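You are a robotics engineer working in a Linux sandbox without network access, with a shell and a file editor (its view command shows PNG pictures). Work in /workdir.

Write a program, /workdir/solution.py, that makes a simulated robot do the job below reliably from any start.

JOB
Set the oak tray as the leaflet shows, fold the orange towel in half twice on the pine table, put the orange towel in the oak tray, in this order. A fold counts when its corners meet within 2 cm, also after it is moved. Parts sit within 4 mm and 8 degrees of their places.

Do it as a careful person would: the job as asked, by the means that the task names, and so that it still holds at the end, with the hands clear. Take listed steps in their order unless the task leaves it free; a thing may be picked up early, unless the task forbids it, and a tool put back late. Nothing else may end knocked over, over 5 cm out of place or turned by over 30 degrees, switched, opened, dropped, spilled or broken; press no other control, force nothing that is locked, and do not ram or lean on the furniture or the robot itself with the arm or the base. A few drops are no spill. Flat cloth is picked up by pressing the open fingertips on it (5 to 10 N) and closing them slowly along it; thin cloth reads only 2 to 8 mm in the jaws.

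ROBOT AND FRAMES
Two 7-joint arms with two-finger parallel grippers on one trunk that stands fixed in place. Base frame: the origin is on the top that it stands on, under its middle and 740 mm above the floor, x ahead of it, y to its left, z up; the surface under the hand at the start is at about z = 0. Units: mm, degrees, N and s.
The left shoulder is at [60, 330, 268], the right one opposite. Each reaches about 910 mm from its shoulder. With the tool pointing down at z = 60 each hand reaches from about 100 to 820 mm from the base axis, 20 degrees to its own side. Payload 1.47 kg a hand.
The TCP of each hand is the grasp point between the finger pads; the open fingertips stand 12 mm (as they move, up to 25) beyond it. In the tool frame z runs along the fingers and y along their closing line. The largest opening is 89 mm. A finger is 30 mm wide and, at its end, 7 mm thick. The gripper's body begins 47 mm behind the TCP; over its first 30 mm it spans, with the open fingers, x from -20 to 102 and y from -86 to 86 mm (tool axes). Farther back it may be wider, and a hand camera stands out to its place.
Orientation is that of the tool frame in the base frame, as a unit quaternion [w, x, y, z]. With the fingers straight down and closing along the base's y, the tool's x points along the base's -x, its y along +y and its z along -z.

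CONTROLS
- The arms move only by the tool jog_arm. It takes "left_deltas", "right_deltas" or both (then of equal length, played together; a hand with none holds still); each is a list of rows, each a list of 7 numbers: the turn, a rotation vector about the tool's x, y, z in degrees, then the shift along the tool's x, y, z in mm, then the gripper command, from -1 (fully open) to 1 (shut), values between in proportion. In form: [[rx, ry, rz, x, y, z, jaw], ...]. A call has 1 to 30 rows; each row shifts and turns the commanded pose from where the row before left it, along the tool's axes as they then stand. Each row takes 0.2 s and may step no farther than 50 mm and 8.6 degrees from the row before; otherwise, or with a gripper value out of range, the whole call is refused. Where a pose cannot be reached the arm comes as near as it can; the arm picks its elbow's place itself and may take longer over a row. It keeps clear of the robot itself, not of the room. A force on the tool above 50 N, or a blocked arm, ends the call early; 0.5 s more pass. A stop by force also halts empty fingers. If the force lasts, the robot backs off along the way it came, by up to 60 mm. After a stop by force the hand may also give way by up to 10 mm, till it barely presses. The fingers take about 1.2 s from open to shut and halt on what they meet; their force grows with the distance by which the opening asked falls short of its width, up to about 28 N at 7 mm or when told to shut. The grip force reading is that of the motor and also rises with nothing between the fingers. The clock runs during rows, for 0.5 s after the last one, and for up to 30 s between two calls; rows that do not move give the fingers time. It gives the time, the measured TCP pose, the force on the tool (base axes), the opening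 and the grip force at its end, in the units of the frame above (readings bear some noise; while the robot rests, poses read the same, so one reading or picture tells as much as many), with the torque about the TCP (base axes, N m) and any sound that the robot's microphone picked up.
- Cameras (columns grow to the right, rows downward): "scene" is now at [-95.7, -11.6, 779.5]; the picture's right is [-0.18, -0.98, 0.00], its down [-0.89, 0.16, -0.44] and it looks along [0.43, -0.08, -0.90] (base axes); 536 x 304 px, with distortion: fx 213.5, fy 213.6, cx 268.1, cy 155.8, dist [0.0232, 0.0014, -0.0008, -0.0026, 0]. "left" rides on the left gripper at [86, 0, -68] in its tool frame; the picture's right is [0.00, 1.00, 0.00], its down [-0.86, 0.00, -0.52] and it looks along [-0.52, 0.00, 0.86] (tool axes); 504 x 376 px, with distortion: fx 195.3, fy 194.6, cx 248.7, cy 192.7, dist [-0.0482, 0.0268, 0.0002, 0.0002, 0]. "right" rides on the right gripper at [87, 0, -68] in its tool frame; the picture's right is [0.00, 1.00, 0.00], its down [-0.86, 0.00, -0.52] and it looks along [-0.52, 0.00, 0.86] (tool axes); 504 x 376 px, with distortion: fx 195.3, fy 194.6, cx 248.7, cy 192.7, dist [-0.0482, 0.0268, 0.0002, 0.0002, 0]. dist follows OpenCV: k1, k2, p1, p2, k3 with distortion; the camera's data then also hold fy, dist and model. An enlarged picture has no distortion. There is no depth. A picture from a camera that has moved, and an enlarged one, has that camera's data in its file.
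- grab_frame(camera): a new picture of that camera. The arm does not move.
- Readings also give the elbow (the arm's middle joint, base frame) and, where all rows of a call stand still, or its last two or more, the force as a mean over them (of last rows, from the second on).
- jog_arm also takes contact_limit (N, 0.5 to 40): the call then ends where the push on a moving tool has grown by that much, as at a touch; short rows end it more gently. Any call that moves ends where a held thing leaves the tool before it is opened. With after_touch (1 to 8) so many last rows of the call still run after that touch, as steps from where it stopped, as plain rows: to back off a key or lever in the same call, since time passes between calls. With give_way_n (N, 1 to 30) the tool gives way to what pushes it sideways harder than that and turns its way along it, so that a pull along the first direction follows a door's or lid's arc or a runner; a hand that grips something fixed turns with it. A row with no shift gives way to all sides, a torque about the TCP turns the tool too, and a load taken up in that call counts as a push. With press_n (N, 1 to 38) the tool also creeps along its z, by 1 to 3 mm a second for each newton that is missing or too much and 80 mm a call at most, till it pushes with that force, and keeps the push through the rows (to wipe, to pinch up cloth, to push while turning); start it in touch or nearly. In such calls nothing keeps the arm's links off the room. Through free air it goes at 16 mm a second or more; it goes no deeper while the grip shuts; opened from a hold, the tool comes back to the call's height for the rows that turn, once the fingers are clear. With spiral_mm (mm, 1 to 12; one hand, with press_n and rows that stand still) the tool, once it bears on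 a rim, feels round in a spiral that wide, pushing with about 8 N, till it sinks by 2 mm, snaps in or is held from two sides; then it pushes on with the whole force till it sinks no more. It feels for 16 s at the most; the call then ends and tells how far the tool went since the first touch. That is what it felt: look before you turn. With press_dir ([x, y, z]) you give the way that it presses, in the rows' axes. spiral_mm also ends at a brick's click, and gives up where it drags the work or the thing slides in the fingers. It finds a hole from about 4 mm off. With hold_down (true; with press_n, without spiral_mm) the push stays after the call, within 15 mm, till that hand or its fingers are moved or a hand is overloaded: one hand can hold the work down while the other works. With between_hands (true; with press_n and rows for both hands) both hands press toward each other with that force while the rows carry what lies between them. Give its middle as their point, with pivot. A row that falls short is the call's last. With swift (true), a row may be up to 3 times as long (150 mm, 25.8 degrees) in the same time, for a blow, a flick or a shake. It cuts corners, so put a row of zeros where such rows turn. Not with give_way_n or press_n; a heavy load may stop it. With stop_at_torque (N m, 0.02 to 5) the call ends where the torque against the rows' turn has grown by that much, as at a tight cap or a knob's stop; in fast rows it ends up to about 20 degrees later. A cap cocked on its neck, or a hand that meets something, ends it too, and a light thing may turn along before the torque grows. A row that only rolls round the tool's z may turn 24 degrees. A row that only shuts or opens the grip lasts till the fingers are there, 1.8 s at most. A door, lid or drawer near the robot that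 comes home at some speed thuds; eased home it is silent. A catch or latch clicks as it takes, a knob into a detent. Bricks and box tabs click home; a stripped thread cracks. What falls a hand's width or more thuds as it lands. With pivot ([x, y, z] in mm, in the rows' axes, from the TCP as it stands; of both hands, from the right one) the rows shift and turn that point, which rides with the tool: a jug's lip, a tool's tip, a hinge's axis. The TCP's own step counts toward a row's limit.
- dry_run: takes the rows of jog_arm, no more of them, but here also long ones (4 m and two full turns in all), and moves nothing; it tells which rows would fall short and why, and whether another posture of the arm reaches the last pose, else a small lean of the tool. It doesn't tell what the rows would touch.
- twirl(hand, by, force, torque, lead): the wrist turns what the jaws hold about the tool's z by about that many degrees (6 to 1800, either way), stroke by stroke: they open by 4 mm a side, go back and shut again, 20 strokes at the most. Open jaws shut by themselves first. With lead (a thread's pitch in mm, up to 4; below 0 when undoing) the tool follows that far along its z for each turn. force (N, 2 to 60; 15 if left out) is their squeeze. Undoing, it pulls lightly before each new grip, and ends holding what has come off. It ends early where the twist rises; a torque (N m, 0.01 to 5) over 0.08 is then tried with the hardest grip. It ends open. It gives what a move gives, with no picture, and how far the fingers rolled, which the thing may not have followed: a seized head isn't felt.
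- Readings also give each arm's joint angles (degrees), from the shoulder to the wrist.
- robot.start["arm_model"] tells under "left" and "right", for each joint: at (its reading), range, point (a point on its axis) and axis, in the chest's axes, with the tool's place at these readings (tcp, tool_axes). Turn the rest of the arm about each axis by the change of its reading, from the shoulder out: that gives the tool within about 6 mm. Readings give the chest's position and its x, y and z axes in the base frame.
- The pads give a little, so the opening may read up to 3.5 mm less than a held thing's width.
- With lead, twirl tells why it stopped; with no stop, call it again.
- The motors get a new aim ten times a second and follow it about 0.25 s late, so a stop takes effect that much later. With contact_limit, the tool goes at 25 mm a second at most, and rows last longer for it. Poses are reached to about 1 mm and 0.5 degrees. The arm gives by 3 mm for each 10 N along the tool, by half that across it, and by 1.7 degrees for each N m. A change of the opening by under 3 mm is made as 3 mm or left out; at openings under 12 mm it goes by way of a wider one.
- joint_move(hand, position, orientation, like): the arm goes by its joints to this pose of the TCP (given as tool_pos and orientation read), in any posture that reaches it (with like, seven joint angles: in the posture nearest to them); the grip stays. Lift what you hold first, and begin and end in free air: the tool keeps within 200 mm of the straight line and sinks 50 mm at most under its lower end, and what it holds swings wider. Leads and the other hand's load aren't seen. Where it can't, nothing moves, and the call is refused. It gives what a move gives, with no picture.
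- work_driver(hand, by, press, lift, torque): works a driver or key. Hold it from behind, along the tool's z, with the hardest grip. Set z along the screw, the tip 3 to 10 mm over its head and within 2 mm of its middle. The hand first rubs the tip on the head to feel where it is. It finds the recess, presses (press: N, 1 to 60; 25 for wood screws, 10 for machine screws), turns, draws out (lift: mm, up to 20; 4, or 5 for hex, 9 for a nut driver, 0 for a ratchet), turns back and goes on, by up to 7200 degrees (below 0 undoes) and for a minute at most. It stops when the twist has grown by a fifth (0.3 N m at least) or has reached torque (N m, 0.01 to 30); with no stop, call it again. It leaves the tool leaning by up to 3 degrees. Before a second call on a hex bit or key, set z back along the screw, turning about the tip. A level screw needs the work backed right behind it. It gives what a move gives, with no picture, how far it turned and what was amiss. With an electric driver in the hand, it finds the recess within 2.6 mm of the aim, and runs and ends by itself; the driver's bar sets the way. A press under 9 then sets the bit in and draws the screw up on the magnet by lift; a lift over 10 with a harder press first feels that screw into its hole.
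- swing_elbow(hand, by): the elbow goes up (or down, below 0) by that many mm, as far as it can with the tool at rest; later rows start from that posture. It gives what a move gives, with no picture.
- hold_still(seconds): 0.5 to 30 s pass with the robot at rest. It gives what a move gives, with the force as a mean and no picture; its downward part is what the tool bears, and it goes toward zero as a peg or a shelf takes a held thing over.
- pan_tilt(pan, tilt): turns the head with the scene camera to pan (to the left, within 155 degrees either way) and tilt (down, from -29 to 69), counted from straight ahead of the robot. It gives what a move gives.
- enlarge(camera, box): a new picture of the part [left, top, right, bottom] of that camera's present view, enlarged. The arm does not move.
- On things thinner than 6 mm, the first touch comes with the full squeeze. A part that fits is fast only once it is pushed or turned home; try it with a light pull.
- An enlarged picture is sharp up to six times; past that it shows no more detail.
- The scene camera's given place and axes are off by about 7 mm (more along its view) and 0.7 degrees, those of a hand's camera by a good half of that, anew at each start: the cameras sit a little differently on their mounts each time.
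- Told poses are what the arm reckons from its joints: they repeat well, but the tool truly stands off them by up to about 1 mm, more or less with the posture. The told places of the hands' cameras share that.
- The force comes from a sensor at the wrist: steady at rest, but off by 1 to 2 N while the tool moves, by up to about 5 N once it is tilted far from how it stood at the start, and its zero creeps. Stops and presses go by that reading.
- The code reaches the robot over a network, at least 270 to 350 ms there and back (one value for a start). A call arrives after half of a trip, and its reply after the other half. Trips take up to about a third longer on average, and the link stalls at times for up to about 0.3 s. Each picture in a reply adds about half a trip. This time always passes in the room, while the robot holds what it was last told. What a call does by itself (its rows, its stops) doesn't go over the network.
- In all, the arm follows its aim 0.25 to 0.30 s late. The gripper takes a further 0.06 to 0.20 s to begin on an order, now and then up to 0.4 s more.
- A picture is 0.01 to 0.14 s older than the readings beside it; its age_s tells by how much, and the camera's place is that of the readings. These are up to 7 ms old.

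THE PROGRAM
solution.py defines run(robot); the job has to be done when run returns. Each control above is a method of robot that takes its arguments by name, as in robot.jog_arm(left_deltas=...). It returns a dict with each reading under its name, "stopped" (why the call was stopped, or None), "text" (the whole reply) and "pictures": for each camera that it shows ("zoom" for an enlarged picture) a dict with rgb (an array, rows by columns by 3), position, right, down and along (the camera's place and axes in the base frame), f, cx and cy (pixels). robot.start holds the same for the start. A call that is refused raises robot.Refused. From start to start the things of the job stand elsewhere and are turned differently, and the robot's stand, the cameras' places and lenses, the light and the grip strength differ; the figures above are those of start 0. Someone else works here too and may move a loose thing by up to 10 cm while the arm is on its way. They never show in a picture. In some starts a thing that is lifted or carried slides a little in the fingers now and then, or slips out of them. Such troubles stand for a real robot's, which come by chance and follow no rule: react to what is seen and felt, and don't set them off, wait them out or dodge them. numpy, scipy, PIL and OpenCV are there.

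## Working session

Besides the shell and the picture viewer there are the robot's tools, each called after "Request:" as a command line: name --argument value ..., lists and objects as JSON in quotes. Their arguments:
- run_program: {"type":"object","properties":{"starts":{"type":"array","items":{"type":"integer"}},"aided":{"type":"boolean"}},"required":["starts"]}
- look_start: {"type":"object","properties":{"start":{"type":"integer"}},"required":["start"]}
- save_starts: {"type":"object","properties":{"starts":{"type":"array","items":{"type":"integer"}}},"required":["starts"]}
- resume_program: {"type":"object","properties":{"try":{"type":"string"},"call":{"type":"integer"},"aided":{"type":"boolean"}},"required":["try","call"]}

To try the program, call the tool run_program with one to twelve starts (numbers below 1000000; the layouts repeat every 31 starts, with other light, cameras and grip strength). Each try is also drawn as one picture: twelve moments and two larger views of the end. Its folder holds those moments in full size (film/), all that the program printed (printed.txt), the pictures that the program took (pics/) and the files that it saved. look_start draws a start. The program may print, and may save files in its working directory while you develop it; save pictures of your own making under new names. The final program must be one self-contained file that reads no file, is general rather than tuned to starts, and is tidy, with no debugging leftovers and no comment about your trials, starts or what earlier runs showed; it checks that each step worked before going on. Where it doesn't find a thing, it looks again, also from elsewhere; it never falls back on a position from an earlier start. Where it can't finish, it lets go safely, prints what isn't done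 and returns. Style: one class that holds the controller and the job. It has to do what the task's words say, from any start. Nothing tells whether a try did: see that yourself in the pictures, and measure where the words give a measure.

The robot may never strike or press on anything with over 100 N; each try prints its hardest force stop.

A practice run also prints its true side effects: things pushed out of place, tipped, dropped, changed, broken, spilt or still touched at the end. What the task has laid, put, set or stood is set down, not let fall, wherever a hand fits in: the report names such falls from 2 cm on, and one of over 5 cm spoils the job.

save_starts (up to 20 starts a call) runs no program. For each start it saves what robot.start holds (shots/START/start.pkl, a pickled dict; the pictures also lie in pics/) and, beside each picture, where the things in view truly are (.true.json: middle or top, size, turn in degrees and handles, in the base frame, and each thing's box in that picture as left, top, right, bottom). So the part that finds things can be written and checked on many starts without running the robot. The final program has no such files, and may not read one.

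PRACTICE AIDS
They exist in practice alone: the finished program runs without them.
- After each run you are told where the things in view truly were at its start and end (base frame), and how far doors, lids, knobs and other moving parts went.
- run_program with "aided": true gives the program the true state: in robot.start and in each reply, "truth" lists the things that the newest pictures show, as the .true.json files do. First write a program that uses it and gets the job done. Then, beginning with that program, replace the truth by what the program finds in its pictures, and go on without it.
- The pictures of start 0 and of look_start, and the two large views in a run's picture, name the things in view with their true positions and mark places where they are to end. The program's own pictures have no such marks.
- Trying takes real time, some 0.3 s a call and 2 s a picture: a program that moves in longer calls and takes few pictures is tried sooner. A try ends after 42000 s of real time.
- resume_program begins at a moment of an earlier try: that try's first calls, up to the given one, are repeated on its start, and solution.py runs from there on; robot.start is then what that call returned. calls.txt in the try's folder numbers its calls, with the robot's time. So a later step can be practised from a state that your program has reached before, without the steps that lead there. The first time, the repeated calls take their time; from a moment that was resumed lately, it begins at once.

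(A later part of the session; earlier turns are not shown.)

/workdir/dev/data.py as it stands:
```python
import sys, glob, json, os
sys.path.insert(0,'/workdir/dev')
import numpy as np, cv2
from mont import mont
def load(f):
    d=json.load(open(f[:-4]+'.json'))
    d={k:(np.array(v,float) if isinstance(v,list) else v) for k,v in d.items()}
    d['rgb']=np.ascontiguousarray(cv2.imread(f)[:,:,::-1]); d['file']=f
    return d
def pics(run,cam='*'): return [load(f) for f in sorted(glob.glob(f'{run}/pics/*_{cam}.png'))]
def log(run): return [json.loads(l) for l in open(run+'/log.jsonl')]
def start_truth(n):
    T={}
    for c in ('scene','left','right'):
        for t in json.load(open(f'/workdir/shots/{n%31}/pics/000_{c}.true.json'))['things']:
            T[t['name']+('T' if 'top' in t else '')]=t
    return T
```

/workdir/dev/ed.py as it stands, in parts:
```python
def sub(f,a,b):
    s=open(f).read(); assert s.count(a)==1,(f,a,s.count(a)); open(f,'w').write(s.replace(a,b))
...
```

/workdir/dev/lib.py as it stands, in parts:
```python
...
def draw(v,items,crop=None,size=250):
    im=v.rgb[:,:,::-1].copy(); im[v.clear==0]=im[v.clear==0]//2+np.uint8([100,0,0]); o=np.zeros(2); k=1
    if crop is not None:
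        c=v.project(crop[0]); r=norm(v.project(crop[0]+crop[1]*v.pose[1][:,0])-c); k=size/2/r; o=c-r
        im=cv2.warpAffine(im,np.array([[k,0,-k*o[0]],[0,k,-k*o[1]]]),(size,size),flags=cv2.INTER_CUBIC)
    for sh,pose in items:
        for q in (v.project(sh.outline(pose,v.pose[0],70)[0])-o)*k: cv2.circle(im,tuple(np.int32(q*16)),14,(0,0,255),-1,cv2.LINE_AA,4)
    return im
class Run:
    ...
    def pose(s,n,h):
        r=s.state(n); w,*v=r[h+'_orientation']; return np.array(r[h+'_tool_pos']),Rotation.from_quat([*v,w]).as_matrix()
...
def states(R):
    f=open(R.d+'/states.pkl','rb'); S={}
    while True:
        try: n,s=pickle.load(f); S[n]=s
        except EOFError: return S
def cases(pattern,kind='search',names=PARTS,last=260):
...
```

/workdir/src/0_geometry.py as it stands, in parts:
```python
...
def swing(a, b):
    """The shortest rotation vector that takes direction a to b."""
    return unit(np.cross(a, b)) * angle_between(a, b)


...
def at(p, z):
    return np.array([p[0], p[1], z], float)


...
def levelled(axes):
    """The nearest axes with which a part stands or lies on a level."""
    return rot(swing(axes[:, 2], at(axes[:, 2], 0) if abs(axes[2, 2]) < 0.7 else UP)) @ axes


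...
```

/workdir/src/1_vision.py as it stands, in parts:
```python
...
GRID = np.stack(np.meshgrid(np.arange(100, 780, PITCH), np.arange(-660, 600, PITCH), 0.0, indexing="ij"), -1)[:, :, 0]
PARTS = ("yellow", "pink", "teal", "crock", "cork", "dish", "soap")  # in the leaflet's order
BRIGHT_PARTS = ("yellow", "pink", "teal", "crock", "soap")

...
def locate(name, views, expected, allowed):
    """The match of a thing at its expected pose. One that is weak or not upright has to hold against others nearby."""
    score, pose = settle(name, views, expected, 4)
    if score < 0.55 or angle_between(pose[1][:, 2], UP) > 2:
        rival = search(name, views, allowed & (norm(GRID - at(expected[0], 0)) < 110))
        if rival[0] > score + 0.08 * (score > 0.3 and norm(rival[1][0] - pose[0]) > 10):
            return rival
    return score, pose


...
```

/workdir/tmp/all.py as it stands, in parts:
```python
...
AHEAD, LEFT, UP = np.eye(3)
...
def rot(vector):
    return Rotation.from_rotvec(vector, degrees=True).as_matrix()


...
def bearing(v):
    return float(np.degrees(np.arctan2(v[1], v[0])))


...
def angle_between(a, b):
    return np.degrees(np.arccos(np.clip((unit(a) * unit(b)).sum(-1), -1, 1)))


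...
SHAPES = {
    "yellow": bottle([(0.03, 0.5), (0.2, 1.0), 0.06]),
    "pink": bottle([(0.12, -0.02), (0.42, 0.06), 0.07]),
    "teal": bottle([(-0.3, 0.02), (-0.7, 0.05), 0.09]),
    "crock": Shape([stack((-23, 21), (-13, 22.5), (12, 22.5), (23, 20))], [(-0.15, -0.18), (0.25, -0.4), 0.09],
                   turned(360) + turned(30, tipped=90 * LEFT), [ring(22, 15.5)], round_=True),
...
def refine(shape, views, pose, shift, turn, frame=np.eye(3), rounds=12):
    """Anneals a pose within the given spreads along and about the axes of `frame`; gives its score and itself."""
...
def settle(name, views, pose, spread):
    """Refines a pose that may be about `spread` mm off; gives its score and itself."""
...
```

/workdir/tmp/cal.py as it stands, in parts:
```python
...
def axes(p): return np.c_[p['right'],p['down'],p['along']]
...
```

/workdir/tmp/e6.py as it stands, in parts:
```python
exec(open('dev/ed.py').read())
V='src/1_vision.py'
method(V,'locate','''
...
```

```bash
cd /workdir && cat dev/lib.py; cat dev/un.py; cat dev/ut.py; cat tmp/s14.py; cat tmp/s13.py
```

```text
import sys, glob, json, pickle, time
sys.path.insert(0,'/workdir/dev')
from data import *
open('/workdir/tmp/all.py','w').write(''.join(open(_f).read() for _f in sorted(glob.glob('/workdir/src/[0-9]*.py'))))
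exec(compile(open('/workdir/tmp/all.py').read(),'/workdir/tmp/all.py','exec'))
np.set_printoptions(precision=1,suppress=True,linewidth=200)
NAMES={'yellow':'yellow miniature','pink':'pink miniature','teal':'teal miniature','crock':'stoneware crock','cork':'wide cork','dish':'china dish','soap':'olive soap tablet','tray':'oak tray','board':'toiletries board','leaflet':'oak tray leaflet'}
CAM=(np.array([86.5,0,-68]),np.array([[0,1,0],[-.856,0,-.517],[-.517,0,.856]]).T)
def view(p,x,full=None,width=88.8):
    q=full or p; tool=compose((q['position'],np.c_[q['right'],q['down'],q['along']]),inverse(CAM))
    return View(p,x,[placed(tool,k) for k in hand_pieces(width)])
def draw(v,items,crop=None,size=250):
    im=v.rgb[:,:,::-1].copy(); im[v.clear==0]=im[v.clear==0]//2+np.uint8([100,0,0]); o=np.zeros(2); k=1
    if crop is not None:
        c=v.project(crop[0]); r=norm(v.project(crop[0]+crop[1]*v.pose[1][:,0])-c); k=size/2/r; o=c-r
        im=cv2.warpAffine(im,np.array([[k,0,-k*o[0]],[0,k,-k*o[1]]]),(size,size),flags=cv2.INTER_CUBIC)
    for sh,pose in items:
        for q in (v.project(sh.outline(pose,v.pose[0],70)[0])-o)*k: cv2.circle(im,tuple(np.int32(q*16)),14,(0,0,255),-1,cv2.LINE_AA,4)
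    return im
class Run:
    def __init__(s,d):
        s.d=d if d.startswith('runs') else 'runs/'+d; s.log={r['n']:r for r in log(s.d)}
        fs=[f for f in sorted(glob.glob(s.d+'/pics/*.png'),key=lambda f:int(f.split('/')[-1].split('_')[0])) if not f.split('/')[-1].startswith('000_')]
        ns=[n for n,r in s.log.items() if r['call'] in ('grab_frame','enlarge')]
        s.files=dict(zip(ns,fs))
    def state(s,n): return [r for k,r in s.log.items() if k<=n and 'left_tool_pos' in r][-1]
    def pose(s,n,h):
        r=s.state(n); w,*v=r[h+'_orientation']; return np.array(r[h+'_tool_pos']),Rotation.from_quat([*v,w]).as_matrix()
    def view(s,n,mount=None):
        c=s.log[n]['camera']; m=np.array(s.log[max(s.log)]['mount'][c]) if mount is None else mount
        return View(load(s.files[n]),m,[placed(s.pose(n,c),k) for k in hand_pieces(s.state(n)[c+'_width'])] if c!='scene' else [])
    def truth(s,n,name):
        return [t for k,r in s.log.items() if k<=n for t in r.get('truth',[]) if t['name']==NAMES.get(name,name) and 'top' not in t][-1]
def states(R):
    f=open(R.d+'/states.pkl','rb'); S={}
    while True:
        try: n,s=pickle.load(f); S[n]=s
        except EOFError: return S
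def cases(pattern,kind='search',names=PARTS,last=260):
    import re
    for d in sorted(glob.glob('runs/'+pattern)):
        R=Run(d); S=states(R); seen=set()
        for l in open(d+'/say.txt'):
            m=re.match(r'#(\d+) '+kind+r' (\w+)',l)
            if m and 42<int(m[1])<last and m[2] in names:
                n,name=int(m[1]),m[2]; t=R.truth(n,name); key=(name,*t['centre'],len(S[n]['set']))
                if key in seen: continue
                seen.add(key); vs=[R.view(k) for k in [k for k in R.files if k<=n and R.log[k]['call']=='enlarge'][-2 if kind=='search' else -1:]]
                for p in S[n]['set']*(name=='tray')+list(S[n]['held'][:1] if S[n]['held'] else ()):
                    for v in vs[-1:] if S[n]['held'] and p==S[n]['held'][0] else vs: v.hide(placed(S[n]['where'][p],SHAPES[p].points))
                yield d[5:],n,name,vs,t
class Fake:
    Refused=KeyError
    def __init__(s): s.start=pickle.load(open('/workdir/shots/0/start.pkl','rb'))
def job_at(R,n):
    j=Job(Fake()); st=states(R)[n]; j.__dict__.update(st); j.last=R.state(n)
    for a in j.arms.values(): a.leaflet=st['sheet']
    return j
def rectify(v,pose,xs,ys,z):
    G=np.stack(np.meshgrid(xs,ys,float(z),indexing='ij'),-1)[:,:,0]; return sample(v.rgb,v.project(placed(pose,G)))[:,:,::-1].copy()
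# helpers for unaided runs
def upics(d):
    calls=[l.split() for l in open(d+'/calls.txt')]
    fs=[f for f in sorted(glob.glob(d+'/pics/*.png'),key=lambda f:int(f.split('/')[-1].split('_')[0])) if not f.split('/')[-1].startswith('000_')]
    return [(int(c[0]),float(c[1]),f) for c,f in zip([c for c in calls if c[3] in('grab_frame','enlarge')],fs)]
def umount(d,h):
    import os
    c=f'tmp/mount_{d[5:]}_{h}.npy'
    if not os.path.exists(c):
        fs=[f for _,_,f in upics(d) if f.endswith(h+'.png')][:9]; np.save(c,calibrate([view(load(f),np.zeros(6)) for f in fs[:1]+fs[2:]]))
    return np.load(c)
def usurvey(d):
    V={h:[view(load(f),umount(d,h)) for f in [f for _,_,f in upics(d) if f.endswith(h+'.png')][1:9]] for h in SIDE}
    j=Job(Fake()); near=V['right'][2:]+V['left'][3:5]
    j.laundry=cv2.dilate(expanse(SHAPES["yellow"].colour, near), None, iterations=3) > 0
    for n in ('leaflet','tray','board'):
        s,j.where[n]=search(n,near,j.open_table(n)); print(n,round(s,2),j.where[n][0],round(bearing(j.where[n][1][:,0]),1))
    j.avoid_leaflet(j.where['leaflet']); j.edge=740; j.cloth=Outline(V["left"][1:4], 12, j.bare_table()).inside
    j.near=near; return j
# ut.py RUN T0 T1 : list pictures of an unaided run by time
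import sys,glob,json
d='runs/'+sys.argv[1]
calls=[l.split() for l in open(d+'/calls.txt')]
fs=[f for f in sorted(glob.glob(d+'/pics/*.png'),key=lambda f:int(f.split('/')[-1].split('_')[0])) if not f.split('/')[-1].startswith('000_')]
pc=[c for c in calls if c[3] in('grab_frame','enlarge')]
for c,f in zip(pc,fs):
    if float(sys.argv[2])<=float(c[1])<=float(sys.argv[3]):
        if len(sys.argv)>4: print(f)
        else: print(c[0],c[1],f.split('/')[-1][:-4],[round(x) for x in json.load(open(f[:-3]+'json'))['position']],end=' | ')
exec(open("dev/lib.py").read())
import os
for d in sorted(glob.glob('runs/*'))[60:]:
    if not os.path.exists(d+'/log.jsonl'): continue
    L=log(d); last={}; flips={}
    for r in L:
        for t in r.get('truth',[]):
            if t['name'] in [NAMES[k] for k in PARTS]:
                last[t['name']]=t
                if t['tilt']>120: flips.setdefault(t['name'],(r.get('n'),t['centre']))
    if flips: print(d,flips,'END',[(k,last[k]['tilt'],last[k]['centre']) for k in flips])
exec(open("dev/lib.py").read())
rng=np.random.default_rng(1); allowed=(abs(GRID[...,0]-480)<230); N=bad=0; t0=time.time()
for d,n,name,vs,t in cases(sys.argv[1],'search',names=BRIGHT_PARTS,last=330):
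    if time.time()-t0>530: break
    c=np.array(t['centre']); up=t['tilt']<45
    if c[2]==42 and rng.random()<.7: continue
    wrong=(c+rng.normal(size=3)*2,rot(UP*(t['yaw']+rng.normal()*8))@rot(LEFT*90*up))
    s,p=locate(name,vs,wrong,allowed); tilt=angle_between(p[1][:,2],UP); N+=1
    if norm(p[0]-c)>5 or abs(tilt-t['tilt'])>7: bad+=1; print(d,n,name,round(s,2),p[0]-c,round(tilt),t['tilt'],c,flush=True)
print(N,bad,time.time()-t0)
```

```bash
cd /workdir && cat > tmp/s15.py <<'E'
exec(open("dev/lib.py").read())
import os
ims=[]; keep=[]
for pat in ['081*','088*','094*','095*','102*']:
  for d in sorted(glob.glob('runs/'+pat)):
    if not os.path.exists(d+'/states.pkl'): continue
    try:
      for dd,n,name,vs,t in cases(d[5:],'search',names=('yellow','pink','teal','crock'),last=330):
        if t['tilt']>45:
            print(dd,n,name,t['centre'],t['yaw'],t['tilt'],flush=True); keep.append((dd,n,name,vs,t))
    except Exception as e: print(d,'ERR',repr(e))
pickle.dump(keep,open('tmp/lying.pkl','wb'))
print(keep[0][4])
E
timeout 560 python3 tmp/s15.py; ls -la tmp/lying.pkl
```

```text
081_start101 72 teal [432.0, 53.0, 14.0] 89.0 90
081_start115 45 yellow [435.0, 61.0, 14.0] -90.0 90
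081_start116 77 pink [379.0, 106.0, 14.0] 0.0 90
081_start116 97 pink [440.0, 80.0, 36.0] -153.0 180
081_start116 125 pink [645.0, -341.0, 42.0] -51.0 180
081_start98 74 teal [431.0, 92.0, 14.0] -89.0 90
088_start310 46 yellow [431.0, -71.0, 14.0] -89.0 90
088_start313 78 pink [358.0, 105.0, 14.0] 180.0 90
088_start313 137 teal [421.0, -13.0, 14.0] 93.0 90
088_start317 78 pink [349.0, 209.0, 14.0] -180.0 90
088_start317 128 teal [424.0, 105.0, 14.0] -90.0 90
088_start318 107 teal [432.0, 53.0, 14.0] 89.0 90
088_start322 78 pink [372.0, 213.0, 14.0] -1.0 90
088_start322 135 teal [437.0, 41.0, 14.0] 88.0 90
088_start323 76 pink [423.0, 91.0, 14.0] -90.0 90
088_start335 79 pink [368.0, 211.0, 14.0] 1.0 90
088_start340 109 teal [432.0, 43.0, 14.0] -92.0 90
094_start623 76 pink [358.0, 105.0, 14.0] 180.0 90
094_start623 135 teal [421.0, -13.0, 14.0] 93.0 90
094_start625 108 teal [431.0, 92.0, 14.0] -89.0 90
094_start626 46 yellow [424.0, 103.0, 14.0] -90.0 90
094_start627 79 pink [349.0, 209.0, 14.0] -180.0 90
094_start627 142 teal [424.0, 105.0, 14.0] -90.0 90
094_start629 76 pink [424.0, 47.0, 14.0] 90.0 90
094_start632 78 pink [372.0, 213.0, 14.0] -1.0 90
094_start632 137 teal [437.0, 41.0, 14.0] 88.0 90
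095_start623 76 pink [358.0, 105.0, 14.0] 180.0 90
095_start623 100 pink [541.0, 21.0, 36.0] 1.0 180
095_start623 125 pink [507.0, -316.0, 42.0] 13.0 180
095_start623 137 teal [421.0, -13.0, 14.0] 93.0 90
095_start627 79 pink [349.0, 209.0, 14.0] -180.0 90
095_start627 145 teal [424.0, 105.0, 14.0] -90.0 90
095_start632 78 pink [372.0, 213.0, 14.0] -1.0 90
095_start632 143 teal [437.0, 41.0, 14.0] 88.0 90
095_start639 78 pink [341.0, 215.0, 14.0] 0.0 90
095_start642 50 yellow [435.0, 61.0, 14.0] -90.0 90
095_start643 82 pink [379.0, 106.0, 14.0] 0.0 90
102_start626 46 yellow [424.0, 103.0, 14.0] -90.0 90
102_start632 78 pink [372.0, 213.0, 14.0] -1.0 90
102_start632 136 teal [437.0, 41.0, 14.0] 88.0 90
102_start640 90 pink [350.0, 212.0, 15.0] 1.0 90
{'name': 'teal miniature', 'centre': [432.0, 53.0, 14.0], 'size': [29.0, 29.0, 72.0], 'yaw': 89.0, 'tilt': 90, 'foot_top_z': [-5.0, 34.0]}
-rw-r--r-- 1 agent agent 373009925 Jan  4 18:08 tmp/lying.pkl
```

```bash
cd /workdir && cat > tmp/s16.py <<'E'
exec(open("dev/lib.py").read())
keep=pickle.load(open('tmp/lying.pkl','rb')); ims=[]
for dd,n,name,vs,t in keep:
    c=np.array(t['centre'])
    if t['tilt']<120:
        res=[settle(name,vs,(c,rot(UP*(t['yaw']+k))@rot(LEFT*90)),4) for k in (0,90,180,270)]
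        res=sorted(res,key=lambda r:-r[0])[:2]
    else:
        res=[refine(SHAPES[name],vs,(c,a),[4]*3,[0,0,0]) for a in (rot(LEFT*180),np.eye(3))]
    print(dd,n,name,[(round(s,2),np.round(p[0]-c).tolist(),round(bearing(p[1][:,2])),round(angle_between(p[1][:,2],UP))) for s,p in res])
    if (dd[4:] in('start116','start623') and name=='pink') or res[0][0]-res[1][0]<.1:
        ims.append(np.hstack([draw(v,[(SHAPES[name],r[1])],(c,50),220) for r in res for v in vs]))
cv2.imwrite('tmp/v.png',np.vstack(ims[:7]))
E
timeout 560 python3 tmp/s16.py
```

```text
081_start101 72 teal [(np.float64(0.76), [-0.0, 0.0, 2.0], 0, 90), (np.float64(0.59), [-1.0, 0.0, 2.0], 178, 79)]
081_start115 45 yellow [(np.float64(0.69), [0.0, -0.0, 1.0], 0, 90), (np.float64(0.52), [-1.0, -1.0, 1.0], -174, 90)]
081_start116 77 pink [(np.float64(0.75), [1.0, -1.0, 1.0], 90, 90), (np.float64(0.57), [1.0, -3.0, 1.0], -85, 90)]
081_start116 97 pink [(np.float64(0.74), [1.0, -0.0, 1.0], 0, 180), (np.float64(0.65), [1.0, -0.0, 7.0], 0, 0)]
081_start116 125 pink [(np.float64(0.75), [0.0, -1.0, 2.0], 0, 180), (np.float64(0.62), [0.0, -1.0, 7.0], 0, 0)]
081_start98 74 teal [(np.float64(0.6), [0.0, 1.0, 1.0], 0, 90), (np.float64(0.49), [-1.0, 1.0, 2.0], 176, 84)]
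088_start310 46 yellow [(np.float64(0.6), [0.0, -1.0, 1.0], 2, 90), (np.float64(0.49), [-1.0, -1.0, 2.0], -173, 90)]
088_start313 78 pink [(np.float64(0.64), [1.0, -1.0, 1.0], 90, 90), (np.float64(0.48), [1.0, -3.0, 2.0], -93, 90)]
088_start313 137 teal [(np.float64(0.74), [0.0, -1.0, 2.0], 3, 90), (np.float64(0.61), [-1.0, -1.0, 1.0], -178, 80)]
088_start317 78 pink [(np.float64(0.63), [-0.0, -1.0, 1.0], 90, 90), (np.float64(0.51), [-0.0, -2.0, 0.0], -85, 90)]
088_start317 128 teal [(np.float64(0.73), [-0.0, -0.0, 2.0], 0, 90), (np.float64(0.57), [-1.0, -0.0, 2.0], -180, 79)]
088_start318 107 teal [(np.float64(0.76), [0.0, -0.0, 1.0], 0, 90), (np.float64(0.58), [-1.0, 0.0, 2.0], 178, 80)]
088_start322 78 pink [(np.float64(0.76), [-0.0, -0.0, 1.0], 89, 90), (np.float64(0.6), [-0.0, -2.0, 1.0], -87, 90)]
088_start322 135 teal [(np.float64(0.69), [1.0, -1.0, 2.0], -2, 90), (np.float64(0.57), [0.0, -0.0, 1.0], 177, 81)]
088_start323 76 pink [(np.float64(0.74), [0.0, -0.0, 1.0], 0, 90), (np.float64(0.56), [-1.0, -1.0, 1.0], -175, 90)]
088_start335 79 pink [(np.float64(0.7), [-0.0, -1.0, 2.0], 91, 90), (np.float64(0.56), [-0.0, -2.0, 2.0], -85, 90)]
088_start340 109 teal [(np.float64(0.69), [-0.0, -0.0, 1.0], -1, 90), (np.float64(0.52), [-1.0, -1.0, 1.0], -176, 90)]
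094_start623 76 pink [(np.float64(0.65), [0.0, -0.0, 2.0], 90, 90), (np.float64(0.51), [0.0, -2.0, 2.0], -87, 90)]
094_start623 135 teal [(np.float64(0.62), [-0.0, 0.0, 2.0], 3, 90), (np.float64(0.5), [-1.0, -0.0, 2.0], -172, 90)]
094_start625 108 teal [(np.float64(0.68), [-1.0, 0.0, 1.0], 1, 90), (np.float64(0.49), [-1.0, -0.0, 1.0], -173, 90)]
094_start626 46 yellow [(np.float64(0.68), [-1.0, 1.0, 2.0], 0, 90), (np.float64(0.51), [-2.0, 0.0, 2.0], -174, 90)]
094_start627 79 pink [(np.float64(0.75), [0.0, 0.0, 0.0], 90, 90), (np.float64(0.6), [0.0, -1.0, 0.0], -85, 90)]
094_start627 142 teal [(np.float64(0.63), [-1.0, -0.0, 1.0], 0, 90), (np.float64(0.48), [-1.0, -1.0, 1.0], -174, 90)]
094_start629 76 pink [(np.float64(0.72), [-0.0, -0.0, 1.0], 0, 90), (np.float64(0.52), [-1.0, 0.0, 2.0], 174, 90)]
094_start632 78 pink [(np.float64(0.73), [-1.0, -0.0, 2.0], 89, 90), (np.float64(0.57), [-1.0, -2.0, 1.0], -88, 90)]
094_start632 137 teal [(np.float64(0.63), [1.0, -0.0, 2.0], -2, 90), (np.float64(0.44), [0.0, 0.0, 2.0], 172, 90)]
095_start623 76 pink [(np.float64(0.64), [0.0, 0.0, 2.0], 90, 90), (np.float64(0.5), [-0.0, -1.0, 2.0], -85, 90)]
095_start623 100 pink [(np.float64(0.6), [0.0, 0.0, 2.0], 0, 180), (np.float64(0.5), [1.0, 0.0, 7.0], 0, 0)]
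095_start623 125 pink [(np.float64(0.52), [1.0, -0.0, 2.0], 0, 180), (np.float64(0.42), [1.0, 0.0, 7.0], 0, 0)]
095_start623 137 teal [(np.float64(0.66), [-0.0, 0.0, 2.0], 3, 90), (np.float64(0.53), [-1.0, -0.0, 2.0], -172, 90)]
095_start627 79 pink [(np.float64(0.76), [-0.0, 0.0, 2.0], 91, 90), (np.float64(0.59), [0.0, -2.0, 1.0], -87, 90)]
095_start627 145 teal [(np.float64(0.64), [-1.0, -0.0, 1.0], 0, 90), (np.float64(0.49), [-1.0, -1.0, 1.0], -174, 90)]
095_start632 78 pink [(np.float64(0.72), [-1.0, -0.0, 0.0], 89, 90), (np.float64(0.56), [-1.0, -2.0, -0.0], -88, 90)]
095_start632 143 teal [(np.float64(0.62), [1.0, -0.0, 2.0], -2, 90), (np.float64(0.41), [-0.0, -0.0, 2.0], 175, 90)]
095_start639 78 pink [(np.float64(0.73), [-0.0, 0.0, 1.0], 90, 90), (np.float64(0.57), [-0.0, -1.0, 0.0], -86, 90)]
095_start642 50 yellow [(np.float64(0.61), [0.0, -0.0, 2.0], 0, 90), (np.float64(0.48), [-1.0, -0.0, 2.0], -174, 90)]
095_start643 82 pink [(np.float64(0.74), [0.0, 0.0, 1.0], 90, 90), (np.float64(0.58), [0.0, -2.0, 1.0], -88, 90)]
102_start626 46 yellow [(np.float64(0.68), [-0.0, 1.0, 2.0], 0, 90), (np.float64(0.51), [-2.0, 0.0, 2.0], -174, 90)]
102_start632 78 pink [(np.float64(0.72), [-1.0, -0.0, 1.0], 89, 90), (np.float64(0.55), [-1.0, -2.0, 1.0], -92, 90)]
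102_start632 136 teal [(np.float64(0.62), [1.0, -0.0, 2.0], -2, 90), (np.float64(0.46), [0.0, -1.0, 2.0], -175, 90)]
102_start640 90 pink [(np.float64(0.52), [0.0, 1.0, -0.0], 91, 90), (np.float64(0.42), [-1.0, 0.0, -3.0], -92, 90)]
```

View /workdir/tmp/v.png

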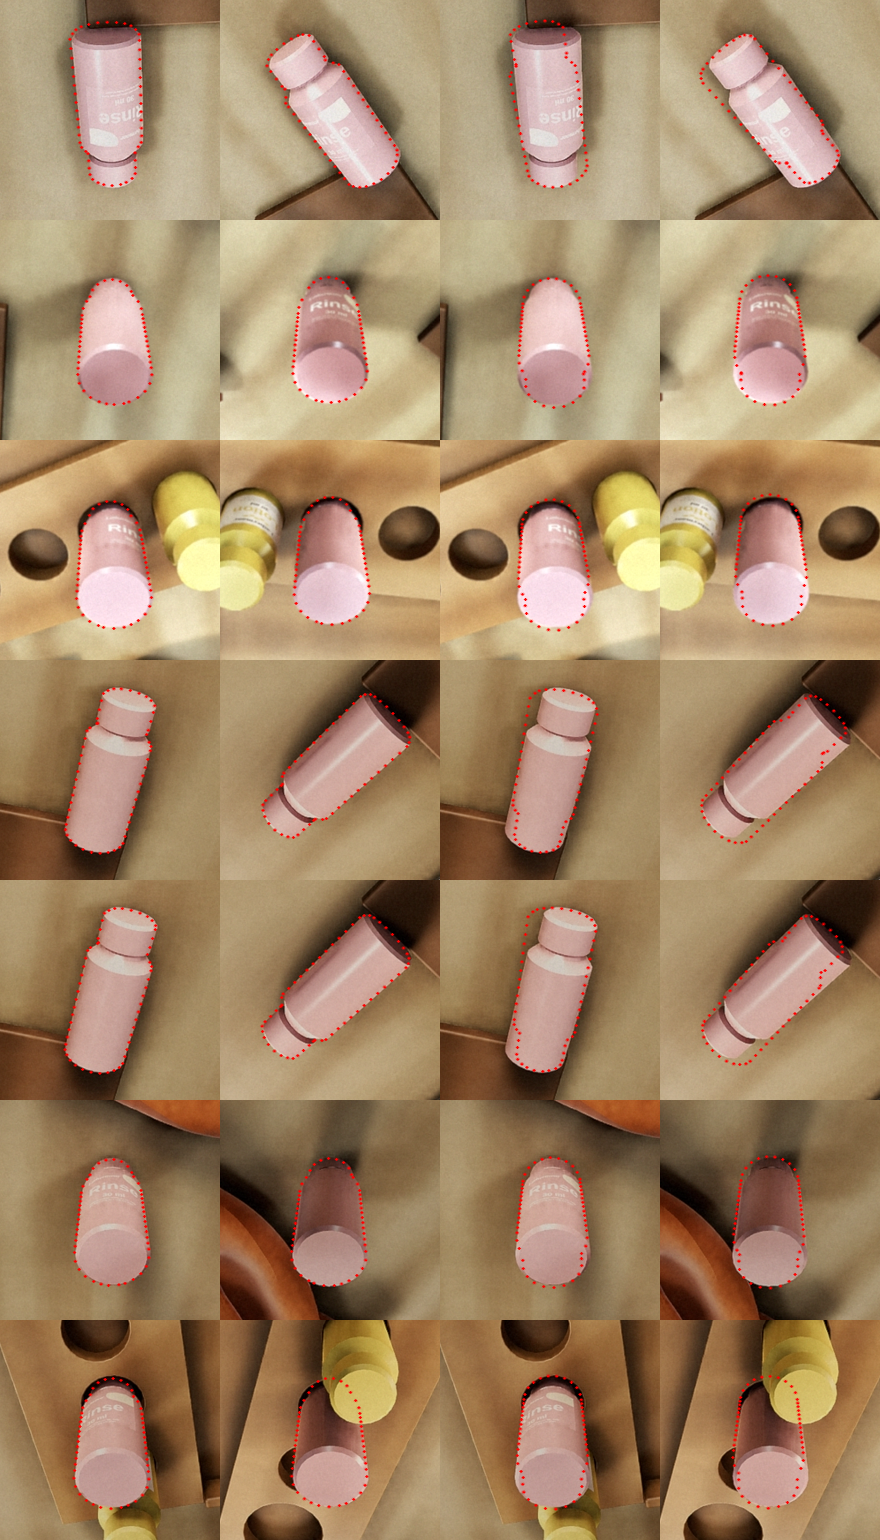

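```bash
cd /workdir && cp -r src tmp/src_105 && cat > tmp/e1.py <<'E'
exec(open('dev/ed.py').read())
sub('src/0_geometry.py','''    return rot(swing(axes[:, 2], at(axes[:, 2], 0) if abs(axes[2, 2]) < 0.7 else UP)) @ axes''','''    return rot(swing(axes[:, 2], at(axes[:, 2], 0) if abs(axes[2, 2]) < 0.7 else axes[2, 2] * UP)) @ axes''')
sub('src/1_vision.py','''PARTS = ("yellow", "pink", "teal", "crock", "cork", "dish", "soap")  # in the leaflet's order
BRIGHT_PARTS = ("yellow", "pink", "teal", "crock", "soap")''','''BOTTLES = "yellow", "pink", "teal"
PARTS = *BOTTLES, "crock", "cork", "dish", "soap"  # in the leaflet's order
BRIGHT_PARTS = *BOTTLES, "crock", "soap"''') if 'BRIGHT_PARTS = ("' in open('src/1_vision.py').read() else print('not in vision')
sub('src/1_vision.py','''    """The match of a thing at its expected pose. One that is weak or not upright has to hold against others nearby."""
''','''    """The match of a thing at its expected pose.

    One that is weak or not upright has to hold against others nearby, and a bottle's against its reverse.
    """
''')
sub('src/1_vision.py','''            return rival
    return score, pose''','''            score, pose = rival
    if name in BOTTLES:
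        rival = settle(name, views, (pose[0], pose[1] @ rot(180 * LEFT)), 4)
        if rival[0] > score + 0.04 * pose[1][2, 2]:
            return rival
    return score, pose''')
E
cat dev/ed.py; python3 tmp/e1.py; grep -n "BOTTLES" src/*.py
cat > tmp/s17.py <<'E'
exec(open("dev/lib.py").read())
t0=time.time(); D=[]
for d,n,name,vs,t in cases(sys.argv[1],'search',names=BOTTLES,last=330):
    if time.time()-t0>500: break
    if t['tilt']>45: continue
    c=np.array(t['centre'])
    s,p=settle(name,vs,(c,np.eye(3)),4); r,q=settle(name,vs,(p[0],p[1]@rot(180*LEFT)),4); D.append(s-r)
    if s-r<.06: print(d,n,name,round(s,2),round(r,2),p[0]-c,q[0]-c,c,flush=True)
print(len(D),np.round(np.percentile(D,[0,5,50,95])*100))
E
timeout 570 python3 tmp/s17.py '09[45]*' & timeout 570 python3 tmp/s17.py '102*'; wait
```

```text
def sub(f,a,b):
    s=open(f).read(); assert s.count(a)==1,(f,a,s.count(a)); open(f,'w').write(s.replace(a,b))
import re
def method(f,name,new):
    s=open(f).read(); m=re.search(r'^( *)def '+name+r'\(.*?(?=^\1def |^\1# ---|^class |^def |^# ---|\Z)',s,re.S|re.M); assert m,name
    tail=re.search(r'\n*$',m[0])[0]
    open(f,'w').write(s[:m.start()]+(new.strip('\n')+tail if new else '')+s[m.end():])
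src/1_vision.py:93:BOTTLES = "yellow", "pink", "teal"
src/1_vision.py:94:PARTS = *BOTTLES, "crock", "cork", "dish", "soap"  # in the leaflet's order
src/1_vision.py:95:BRIGHT_PARTS = *BOTTLES, "crock", "soap"
src/1_vision.py:321:    if name in BOTTLES:
094_start623 46 yellow 0.57 0.54 [-0.2 -0.2  1.7] [-0.2  0.1 -2.8] [ 406. -213.   36.]
094_start623 64 yellow 0.46 0.46 [-0.5 -0.3  2.5] [-0.5 -0.5 -1.8] [ 507. -353.   42.]
102_start314 65 yellow 0.58 0.58 [ 0.2 -0.1  1.2] [-0.1 -0.  -3.5] [473. -88.  42.]
094_start623 99 pink 0.51 0.45 [ 0.2 -0.1  1.5] [ 0.2 -0.1 -2.9] [420.  60.  36.]
102_start314 97 pink 0.69 0.66 [-0.  -0.2  2.5] [-0.  -0.1 -2.8] [513. -89.  42.]
094_start623 123 pink 0.52 0.48 [-0.6 -1.7  2.5] [-0.3 -0.9 -2.2] [ 508. -314.   42.]
094_start623 158 teal 0.48 0.43 [ 0.3 -0.2  2. ] [ 0.2  0.2 -2.9] [441.   1.  36.]
102_start314 127 teal 0.62 0.61 [-0.1 -0.2  2.2] [-0.3 -0.1 -3.2] [552. -91.  42.]
094_start623 182 teal 0.47 0.44 [0.1 0.4 2.9] [ 0.2  0.2 -2.3] [ 509. -275.   42.]
094_start625 64 yellow 0.54 0.52 [-0.4 -0.3  2. ] [-0.3 -0.6 -2.9] [464. -51.  42.]
102_start626 92 yellow 0.62 0.6 [-0.2 -0.2  2.1] [-0.4  0.  -3.1] [475. -67.  42.]
094_start625 96 pink 0.62 0.61 [ 0.  -0.7  1.9] [-0.1 -0.5 -2.8] [504. -52.  42.]
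102_start626 122 pink 0.6 0.57 [ 0.3 -0.2  2. ] [ 0.3 -0.1 -2.9] [513. -68.  42.]
094_start625 129 teal 0.65 0.59 [-1.1 -0.5  1.3] [-1.  -0.4 -3.9] [460. 100.  36.]
094_start625 155 teal 0.58 0.55 [-0.  -0.5  2. ] [-0.4 -0.3 -2.9] [540. -54.  42.]
102_start626 153 teal 0.57 0.55 [-0.1 -0.9  2.1] [-0.2 -0.4 -3. ] [553. -68.  42.]
094_start626 68 yellow 0.64 0.59 [-0.2 -0.1  1.5] [-0.4  0.4 -3.9] [461. 100.  36.]
102_start630 64 yellow 0.61 0.59 [-0.3 -0.8  1.4] [-0.2 -0.6 -3.6] [ 450. -116.   42.]
094_start626 122 pink 0.57 0.55 [-0.3 -0.2  1.8] [-0.3 -0.1 -3. ] [515. -66.  42.]
102_start630 94 pink 0.52 0.5 [ 0.1 -0.1  1.5] [ 0.1 -0.1 -3.2] [ 488. -117.   42.]
094_start626 134 teal 0.66 0.61 [-0.5 -0.1  1.6] [-0.6  0.2 -3.7] [386. -84.  44.]
094_start626 153 teal 0.56 0.54 [-0.3 -0.   2.3] [-0.3 -0.2 -3.2] [554. -67.  42.]
102_start630 124 teal 0.5 0.48 [-0.2 -0.4  1.8] [-0.3 -0.3 -3.3] [ 527. -118.   42.]
102_start632 64 yellow 0.51 0.49 [ 0.1 -1.   1.4] [-0.1 -0.8 -3.5] [468. -57.  42.]
094_start627 64 yellow 0.66 0.61 [ 1.2 -1.9  1.8] [ 0.6 -0.1 -3.2] [454. -95.  42.]
102_start632 124 pink 0.65 0.61 [ 0.2 -0.   2.3] [ 0.2 -0.6 -3. ] [507. -57.  42.]
094_start627 126 pink 0.69 0.65 [-0.1 -0.7  1.5] [-0.1 -0.7 -3.6] [493. -97.  42.]
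102_start632 159 teal 0.6 0.54 [ 0.7 -0.3  0.8] [ 0.3  0.4 -4.2] [522.  61.  36.]
102_start632 184 teal 0.53 0.53 [ 0.  -1.   2.3] [-0.1 -0.6 -2.5] [546. -57.  42.]
094_start627 188 teal 0.58 0.57 [ 0.2 -0.9  1.9] [ 0.  -0.5 -3.2] [532. -98.  42.]
094_start629 46 yellow 0.68 0.62 [0.3 0.2 1.1] [ 0.1  0.6 -4. ] [345. -65.  44.]
102_start636 65 yellow 0.53 0.54 [0.3 0.1 1.6] [ 0.3 -0.1 -3.5] [ 473. -166.   42.]
094_start629 64 yellow 0.62 0.6 [ 0.8 -0.2  2.2] [ 0.7  0.1 -3.4] [ 472. -341.   42.]
102_start636 95 pink 0.68 0.66 [-0.1  0.6  1.9] [ 0.   0.5 -3.8] [ 513. -166.   42.]
094_start629 122 pink 0.61 0.6 [ 0.4 -0.9  2.3] [ 0.5 -0.5 -3.3] [ 477. -302.   42.]
102_start636 107 teal 0.63 0.58 [-0.4  0.5  1. ] [-0.5  0.7 -4. ] [423.   7.  36.]
094_start629 134 teal 0.61 0.57 [-0.1  0.1  1.5] [-0.2  0.6 -4.4] [415. -22.  36.]
102_start636 125 teal 0.59 0.6 [-0.4  0.1  2. ] [-0.2 -0.4 -3. ] [ 552. -164.   42.]
094_start629 152 teal 0.58 0.58 [-0.1 -0.8  2. ] [-0.1 -0.5 -3.3] [ 480. -262.   42.]
102_start637 47 yellow 0.53 0.47 [0.1 0.2 0.6] [  0.2  -0.2 -14.2] [345.  35.  44.]
102_start637 65 yellow 0.51 0.51 [-0.1  0.   1.9] [-0.3  0.  -3.1] [461. -32.  42.]
094_start630 64 yellow 0.61 0.59 [-0.2 -0.3  1.7] [-0.2 -0.2 -3.3] [ 450. -116.   42.]
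102_start637 96 pink 0.55 0.53 [-0.3  0.1  1.3] [-0.5  0.6 -3.5] [501. -32.  42.]
094_start630 94 pink 0.5 0.48 [ 0.2 -0.1  1.8] [ 0.1  0.3 -2.8] [ 489. -117.   42.]
102_start637 108 teal 0.5 0.44 [0.  0.1 0.5] [ 0.1 -0.4 -4.7] [373. -89.  44.]
094_start630 106 teal 0.55 0.49 [ 0.3 -0.4  0.9] [ 0.5 -0.6 -3.6] [358.  33.  44.]
102_start637 127 teal 0.48 0.46 [ 0.8 -0.2  2. ] [ 0.3  0.4 -2.8] [538. -31.  42.]
094_start630 124 teal 0.5 0.49 [ 0.2 -0.2  1.8] [ 0.2 -0.4 -3. ] [ 528. -118.   42.]
102_start638 66 yellow 0.59 0.57 [-0.3 -0.5  1.3] [-0.3 -0.5 -3.5] [444. -54.  42.]
094_start631 64 yellow 0.58 0.57 [-0.1 -0.5  2.2] [-0.  -0.7 -3.3] [455. -99.  42.]
094_start631 94 pink 0.53 0.52 [-1.  -1.2  1.8] [-1.2 -1.2 -3.4] [495. -98.  42.]
102_start638 96 pink 0.66 0.6 [ 0.3 -0.2  1.5] [ 0.2  0.1 -3. ] [481. -52.  42.]
102_start638 108 teal 0.67 0.62 [ 0.  -0.2  1.2] [-0.1 -0.  -3.7] [422.  43.  36.]
094_start631 106 teal 0.62 0.57 [ 0.6 -1.5  2.8] [ 0.6 -1.8 -2.3] [337. -70.  44.]
094_start631 126 teal 0.53 0.5 [ 0.4 -1.3  5. ] [ 0.3 -1.3 -0.4] [533. -98.  42.]
102_start638 126 teal 0.62 0.6 [ 0.2 -0.9  1.7] [ 0.1 -0.4 -3.4] [521. -49.  42.]
094_start632 46 yellow 0.65 0.6 [ 0.6 -0.4  0.6] [ 1.2 -1.2 -7.7] [345.  35.  44.]
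094_start632 64 yellow 0.49 0.49 [ 0.8 -0.8  1.5] [ 0.5 -0.5 -3.3] [466. -56.  42.]
102_start640 64 yellow 0.59 0.57 [ 0.6 -0.6  1.7] [ 0.6 -0.5 -3.2] [470. -88.  42.]
094_start632 125 pink 0.66 0.62 [ 0.9 -0.6  1.5] [ 1.  -0.6 -3.4] [505. -58.  42.]
094_start632 161 teal 0.62 0.57 [ 1.  -0.5  1.5] [ 0.8  0.1 -4.5] [521.  40.  36.]
102_start640 162 pink 0.59 0.57 [ 0.4 -1.3  1.5] [ 0.3 -1.1 -3.3] [510. -90.  42.]
094_start632 185 teal 0.51 0.51 [ 0.8 -0.5  1.7] [ 0.5 -0.1 -3.4] [545. -58.  42.]
102_start640 192 teal 0.54 0.55 [ 0.9 -1.1  2.2] [ 0.9 -1.3 -3.4] [547. -92.  42.]
094_start634 46 yellow 0.6 0.56 [-0.4  0.   1.5] [-0.4  0.  -3.6] [408.  40.  36.]
094_start634 64 yellow 0.57 0.54 [-0.1 -0.2  2. ] [-0.2  0.1 -2.9] [448. -98.  42.]
102_start646 64 yellow 0.5 0.5 [ 0.  -0.5  1.9] [-0.1 -0.2 -3.5] [ 460. -198.   42.]
094_start634 95 pink 0.59 0.57 [0.2 0.3 1.8] [-0.1  0.5 -2.8] [487. -92.  42.]
102_start646 94 pink 0.68 0.63 [-0.5 -0.3  1.9] [-0.7 -0.3 -3.1] [ 499. -195.   42.]
094_start634 125 teal 0.57 0.58 [0.1 0.  2. ] [-0.   0.4 -2.9] [526. -89.  42.]
102_start646 124 teal 0.66 0.62 [ 0.2 -0.5  2.2] [ 0.1 -0.3 -3.4] [ 537. -193.   42.]
094_start635 67 yellow 0.6 0.58 [ 0.4 -0.3  1.4] [ 0.3 -0.6 -3.4] [ 471. -111.   42.]
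102_start648 65 yellow 0.51 0.53 [-0.4 -1.1  1.2] [-0.5 -0.9 -3.6] [467. -88.  42.]
094_start635 98 pink 0.69 0.66 [0.4 0.7 1.5] [ 0.4  0.3 -3.2] [ 511. -114.   42.]
102_start648 95 pink 0.66 0.63 [-0.6  0.2  2. ] [-0.6  0.3 -3.2] [507. -89.  42.]
094_start635 129 teal 0.65 0.63 [ 0.4 -0.3  1.8] [ 0.2 -0.1 -3.7] [ 550. -119.   42.]
094_start636 47 yellow 0.64 0.58 [0.1 0.1 1. ] [ 0.   0.2 -4.2] [345. -65.  44.]
102_start648 129 teal 0.61 0.61 [-0.9 -0.4  2.1] [-0.9  0.  -3.3] [546. -90.  42.]
61 [-2. -0.  6. 12.]
094_start636 65 yellow 0.53 0.55 [ 0.3 -0.4  1.3] [-0.  -0.4 -3.9] [ 473. -165.   42.]
094_start636 95 pink 0.68 0.65 [ 0.1 -0.   1.6] [ 0.1 -0.  -3.6] [ 512. -165.   42.]
094_start636 107 teal 0.63 0.58 [-0.5  0.3  1.2] [-0.4  0.4 -4. ] [423.   7.  36.]
094_start636 125 teal 0.63 0.61 [ 0.5 -0.3  1.6] [ 0.5 -0.2 -3.6] [ 552. -165.   42.]
094_start637 47 yellow 0.52 0.47 [0.1 0.2 0.5] [  0.   -0.  -14.7] [345.  35.  44.]
094_start637 65 yellow 0.51 0.51 [ 0.  -0.3  2. ] [-0.2 -0.2 -3.1] [461. -32.  42.]
094_start637 95 pink 0.55 0.53 [ 0.1 -0.1  1.3] [-0.1  0.  -3.8] [499. -31.  42.]
094_start637 127 teal 0.48 0.44 [0.2 0.7 1.9] [-0.2  0.9 -3.6] [539. -32.  42.]
095_start623 46 yellow 0.58 0.53 [-0.2 -0.2  1.6] [-0.  -1.6 -4.8] [ 406. -213.   36.]
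095_start623 64 yellow 0.46 0.47 [ 0.4 -0.2  2.3] [ 0.4 -0.3 -2.1] [ 506. -353.   42.]
095_start623 158 teal 0.52 0.48 [ 0.  -0.4  1.9] [-0.1 -0.3 -2.9] [442.   2.  36.]
095_start623 182 teal 0.48 0.45 [ 0.2 -0.6  2.8] [ 0.2 -0.  -2.3] [ 509. -277.   42.]
095_start627 64 yellow 0.62 0.61 [ 0.1 -1.3  1.6] [-0.  -0.9 -3.2] [454. -95.  42.]
095_start627 129 pink 0.67 0.64 [-0.2 -0.6  1.8] [-0.3 -0.4 -3.4] [493. -98.  42.]
095_start627 190 teal 0.57 0.56 [-0.4 -1.   1.7] [-0.6 -0.5 -3.5] [532. -98.  42.]
095_start630 64 yellow 0.63 0.59 [ 0.5 -0.7  1.8] [ 0.4 -0.8 -3.1] [ 448. -115.   42.]
095_start630 94 pink 0.51 0.48 [ 0.3 -0.7  1.4] [ 0.2 -0.6 -3.3] [ 489. -116.   42.]
095_start630 106 teal 0.56 0.5 [ 0.5 -0.2  0.9] [ 0.5 -0.3 -3.7] [358.  33.  44.]
095_start630 124 teal 0.5 0.48 [-0.1  0.1  1.4] [-0.3 -0.1 -3.4] [ 528. -118.   42.]
095_start632 64 yellow 0.49 0.49 [ 0.4 -0.3  2. ] [ 0.4 -0.4 -3.2] [467. -56.  42.]
095_start632 131 pink 0.64 0.62 [ 0.4 -0.2  1.6] [ 0.2  0.1 -3.4] [507. -56.  42.]
095_start632 167 teal 0.61 0.56 [ 0.  -0.4  1. ] [-0.1 -0.2 -4.2] [522.  40.  36.]
095_start632 192 teal 0.49 0.5 [-0.  -0.9  1.8] [-0.1 -0.9 -3.2] [547. -56.  42.]
095_start637 74 yellow 0.53 0.52 [0.2 0.8 2.1] [ 0.4  0.4 -3.6] [460. -31.  42.]
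095_start637 104 pink 0.54 0.53 [-0.5  0.3  1.5] [-0.5  0.5 -3.5] [502. -31.  42.]
095_start637 136 teal 0.49 0.47 [-0.4  0.2  2.4] [-0.7 -0.4 -3.2] [539. -29.  42.]
095_start638 66 yellow 0.59 0.57 [ 0.2 -0.3  1.3] [ 0.2 -0.  -3.5] [443. -54.  42.]
095_start638 96 pink 0.65 0.61 [-0.2 -0.6  1.6] [-0.3 -0.3 -3.3] [483. -51.  42.]
095_start638 126 teal 0.61 0.59 [-0.1 -1.2  1.7] [-0.2 -0.6 -3.1] [521. -49.  42.]
095_start639 64 yellow 0.54 0.52 [-0.2 -0.9  2.2] [-0.1 -0.3 -2.9] [469. -46.  42.]
095_start639 124 pink 0.66 0.64 [-0.1 -0.2  2.6] [-0.2  0.1 -2.6] [508. -45.  42.]
095_start639 155 teal 0.63 0.63 [-0.1  0.4  2.6] [-0.1 -0.1 -2.7] [546. -44.  42.]
095_start640 64 yellow 0.58 0.56 [ 0.8 -0.7  1.4] [ 0.7 -0.5 -3.1] [470. -87.  42.]
095_start640 95 pink 0.6 0.58 [ 0.7 -1.6  1.6] [ 0.5 -1.3 -3.3] [510. -89.  42.]
095_start640 126 teal 0.57 0.57 [ 0.4 -1.6  2.3] [ 0.4 -1.3 -2.9] [549. -93.  42.]
095_start641 64 yellow 0.61 0.61 [ 1.  -0.9  2.1] [ 0.7 -0.5 -2.8] [458. -68.  42.]
095_start641 95 pink 0.58 0.56 [ 0.5 -0.3  1.8] [ 0.3 -0.  -3.3] [498. -71.  42.]
095_start641 107 teal 0.57 0.53 [ 0.1 -0.7  1.2] [-0.  -0.5 -4.2] [407.  77.  36.]
095_start641 126 teal 0.53 0.52 [-0.1 -0.9  1.9] [-0.3 -1.  -3.5] [537. -72.  42.]
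095_start642 74 yellow 0.66 0.6 [ 0.4 -0.2  1.7] [ 1.1 -1.3 -6.1] [439.  59.  36.]
095_start642 98 yellow 0.57 0.57 [0.6 0.1 2.6] [ 0.7  0.1 -2.9] [ 667. -249.   42.]
095_start642 129 pink 0.68 0.67 [-0.2 -0.2  2.3] [-0.3  0.2 -3.3] [ 629. -249.   42.]
095_start642 159 teal 0.62 0.61 [ 0.2 -0.7  2.6] [ 0.  -0.2 -3. ] [ 590. -248.   42.]
095_start643 68 yellow 0.55 0.53 [-0.3 -1.6  2.1] [-0.3 -1.  -2.7] [ 682. -336.   42.]
095_start643 155 pink 0.63 0.6 [-0.4 -0.6  2.2] [-0.5 -0.3 -2.6] [ 643. -342.   42.]
095_start643 187 teal 0.6 0.59 [-0.8 -1.   2.7] [-0.9 -1.  -2. ] [ 604. -345.   42.]
095_start644 66 yellow 0.6 0.6 [-0.4 -0.3  1.6] [-0.6  0.1 -3. ] [473. -66.  42.]
095_start644 97 pink 0.53 0.52 [-0.5  0.3  1.5] [-0.6  0.3 -3.3] [511. -68.  42.]
095_start644 109 teal 0.6 0.55 [-0.1  0.1  1.4] [-0.1 -0.4 -3.4] [335. -17.  44.]
095_start644 128 teal 0.53 0.52 [ 0.1 -0.1  2.5] [ 0.2 -0.1 -2.8] [550. -69.  42.]
142 [-2. -0.  4. 11.]
```

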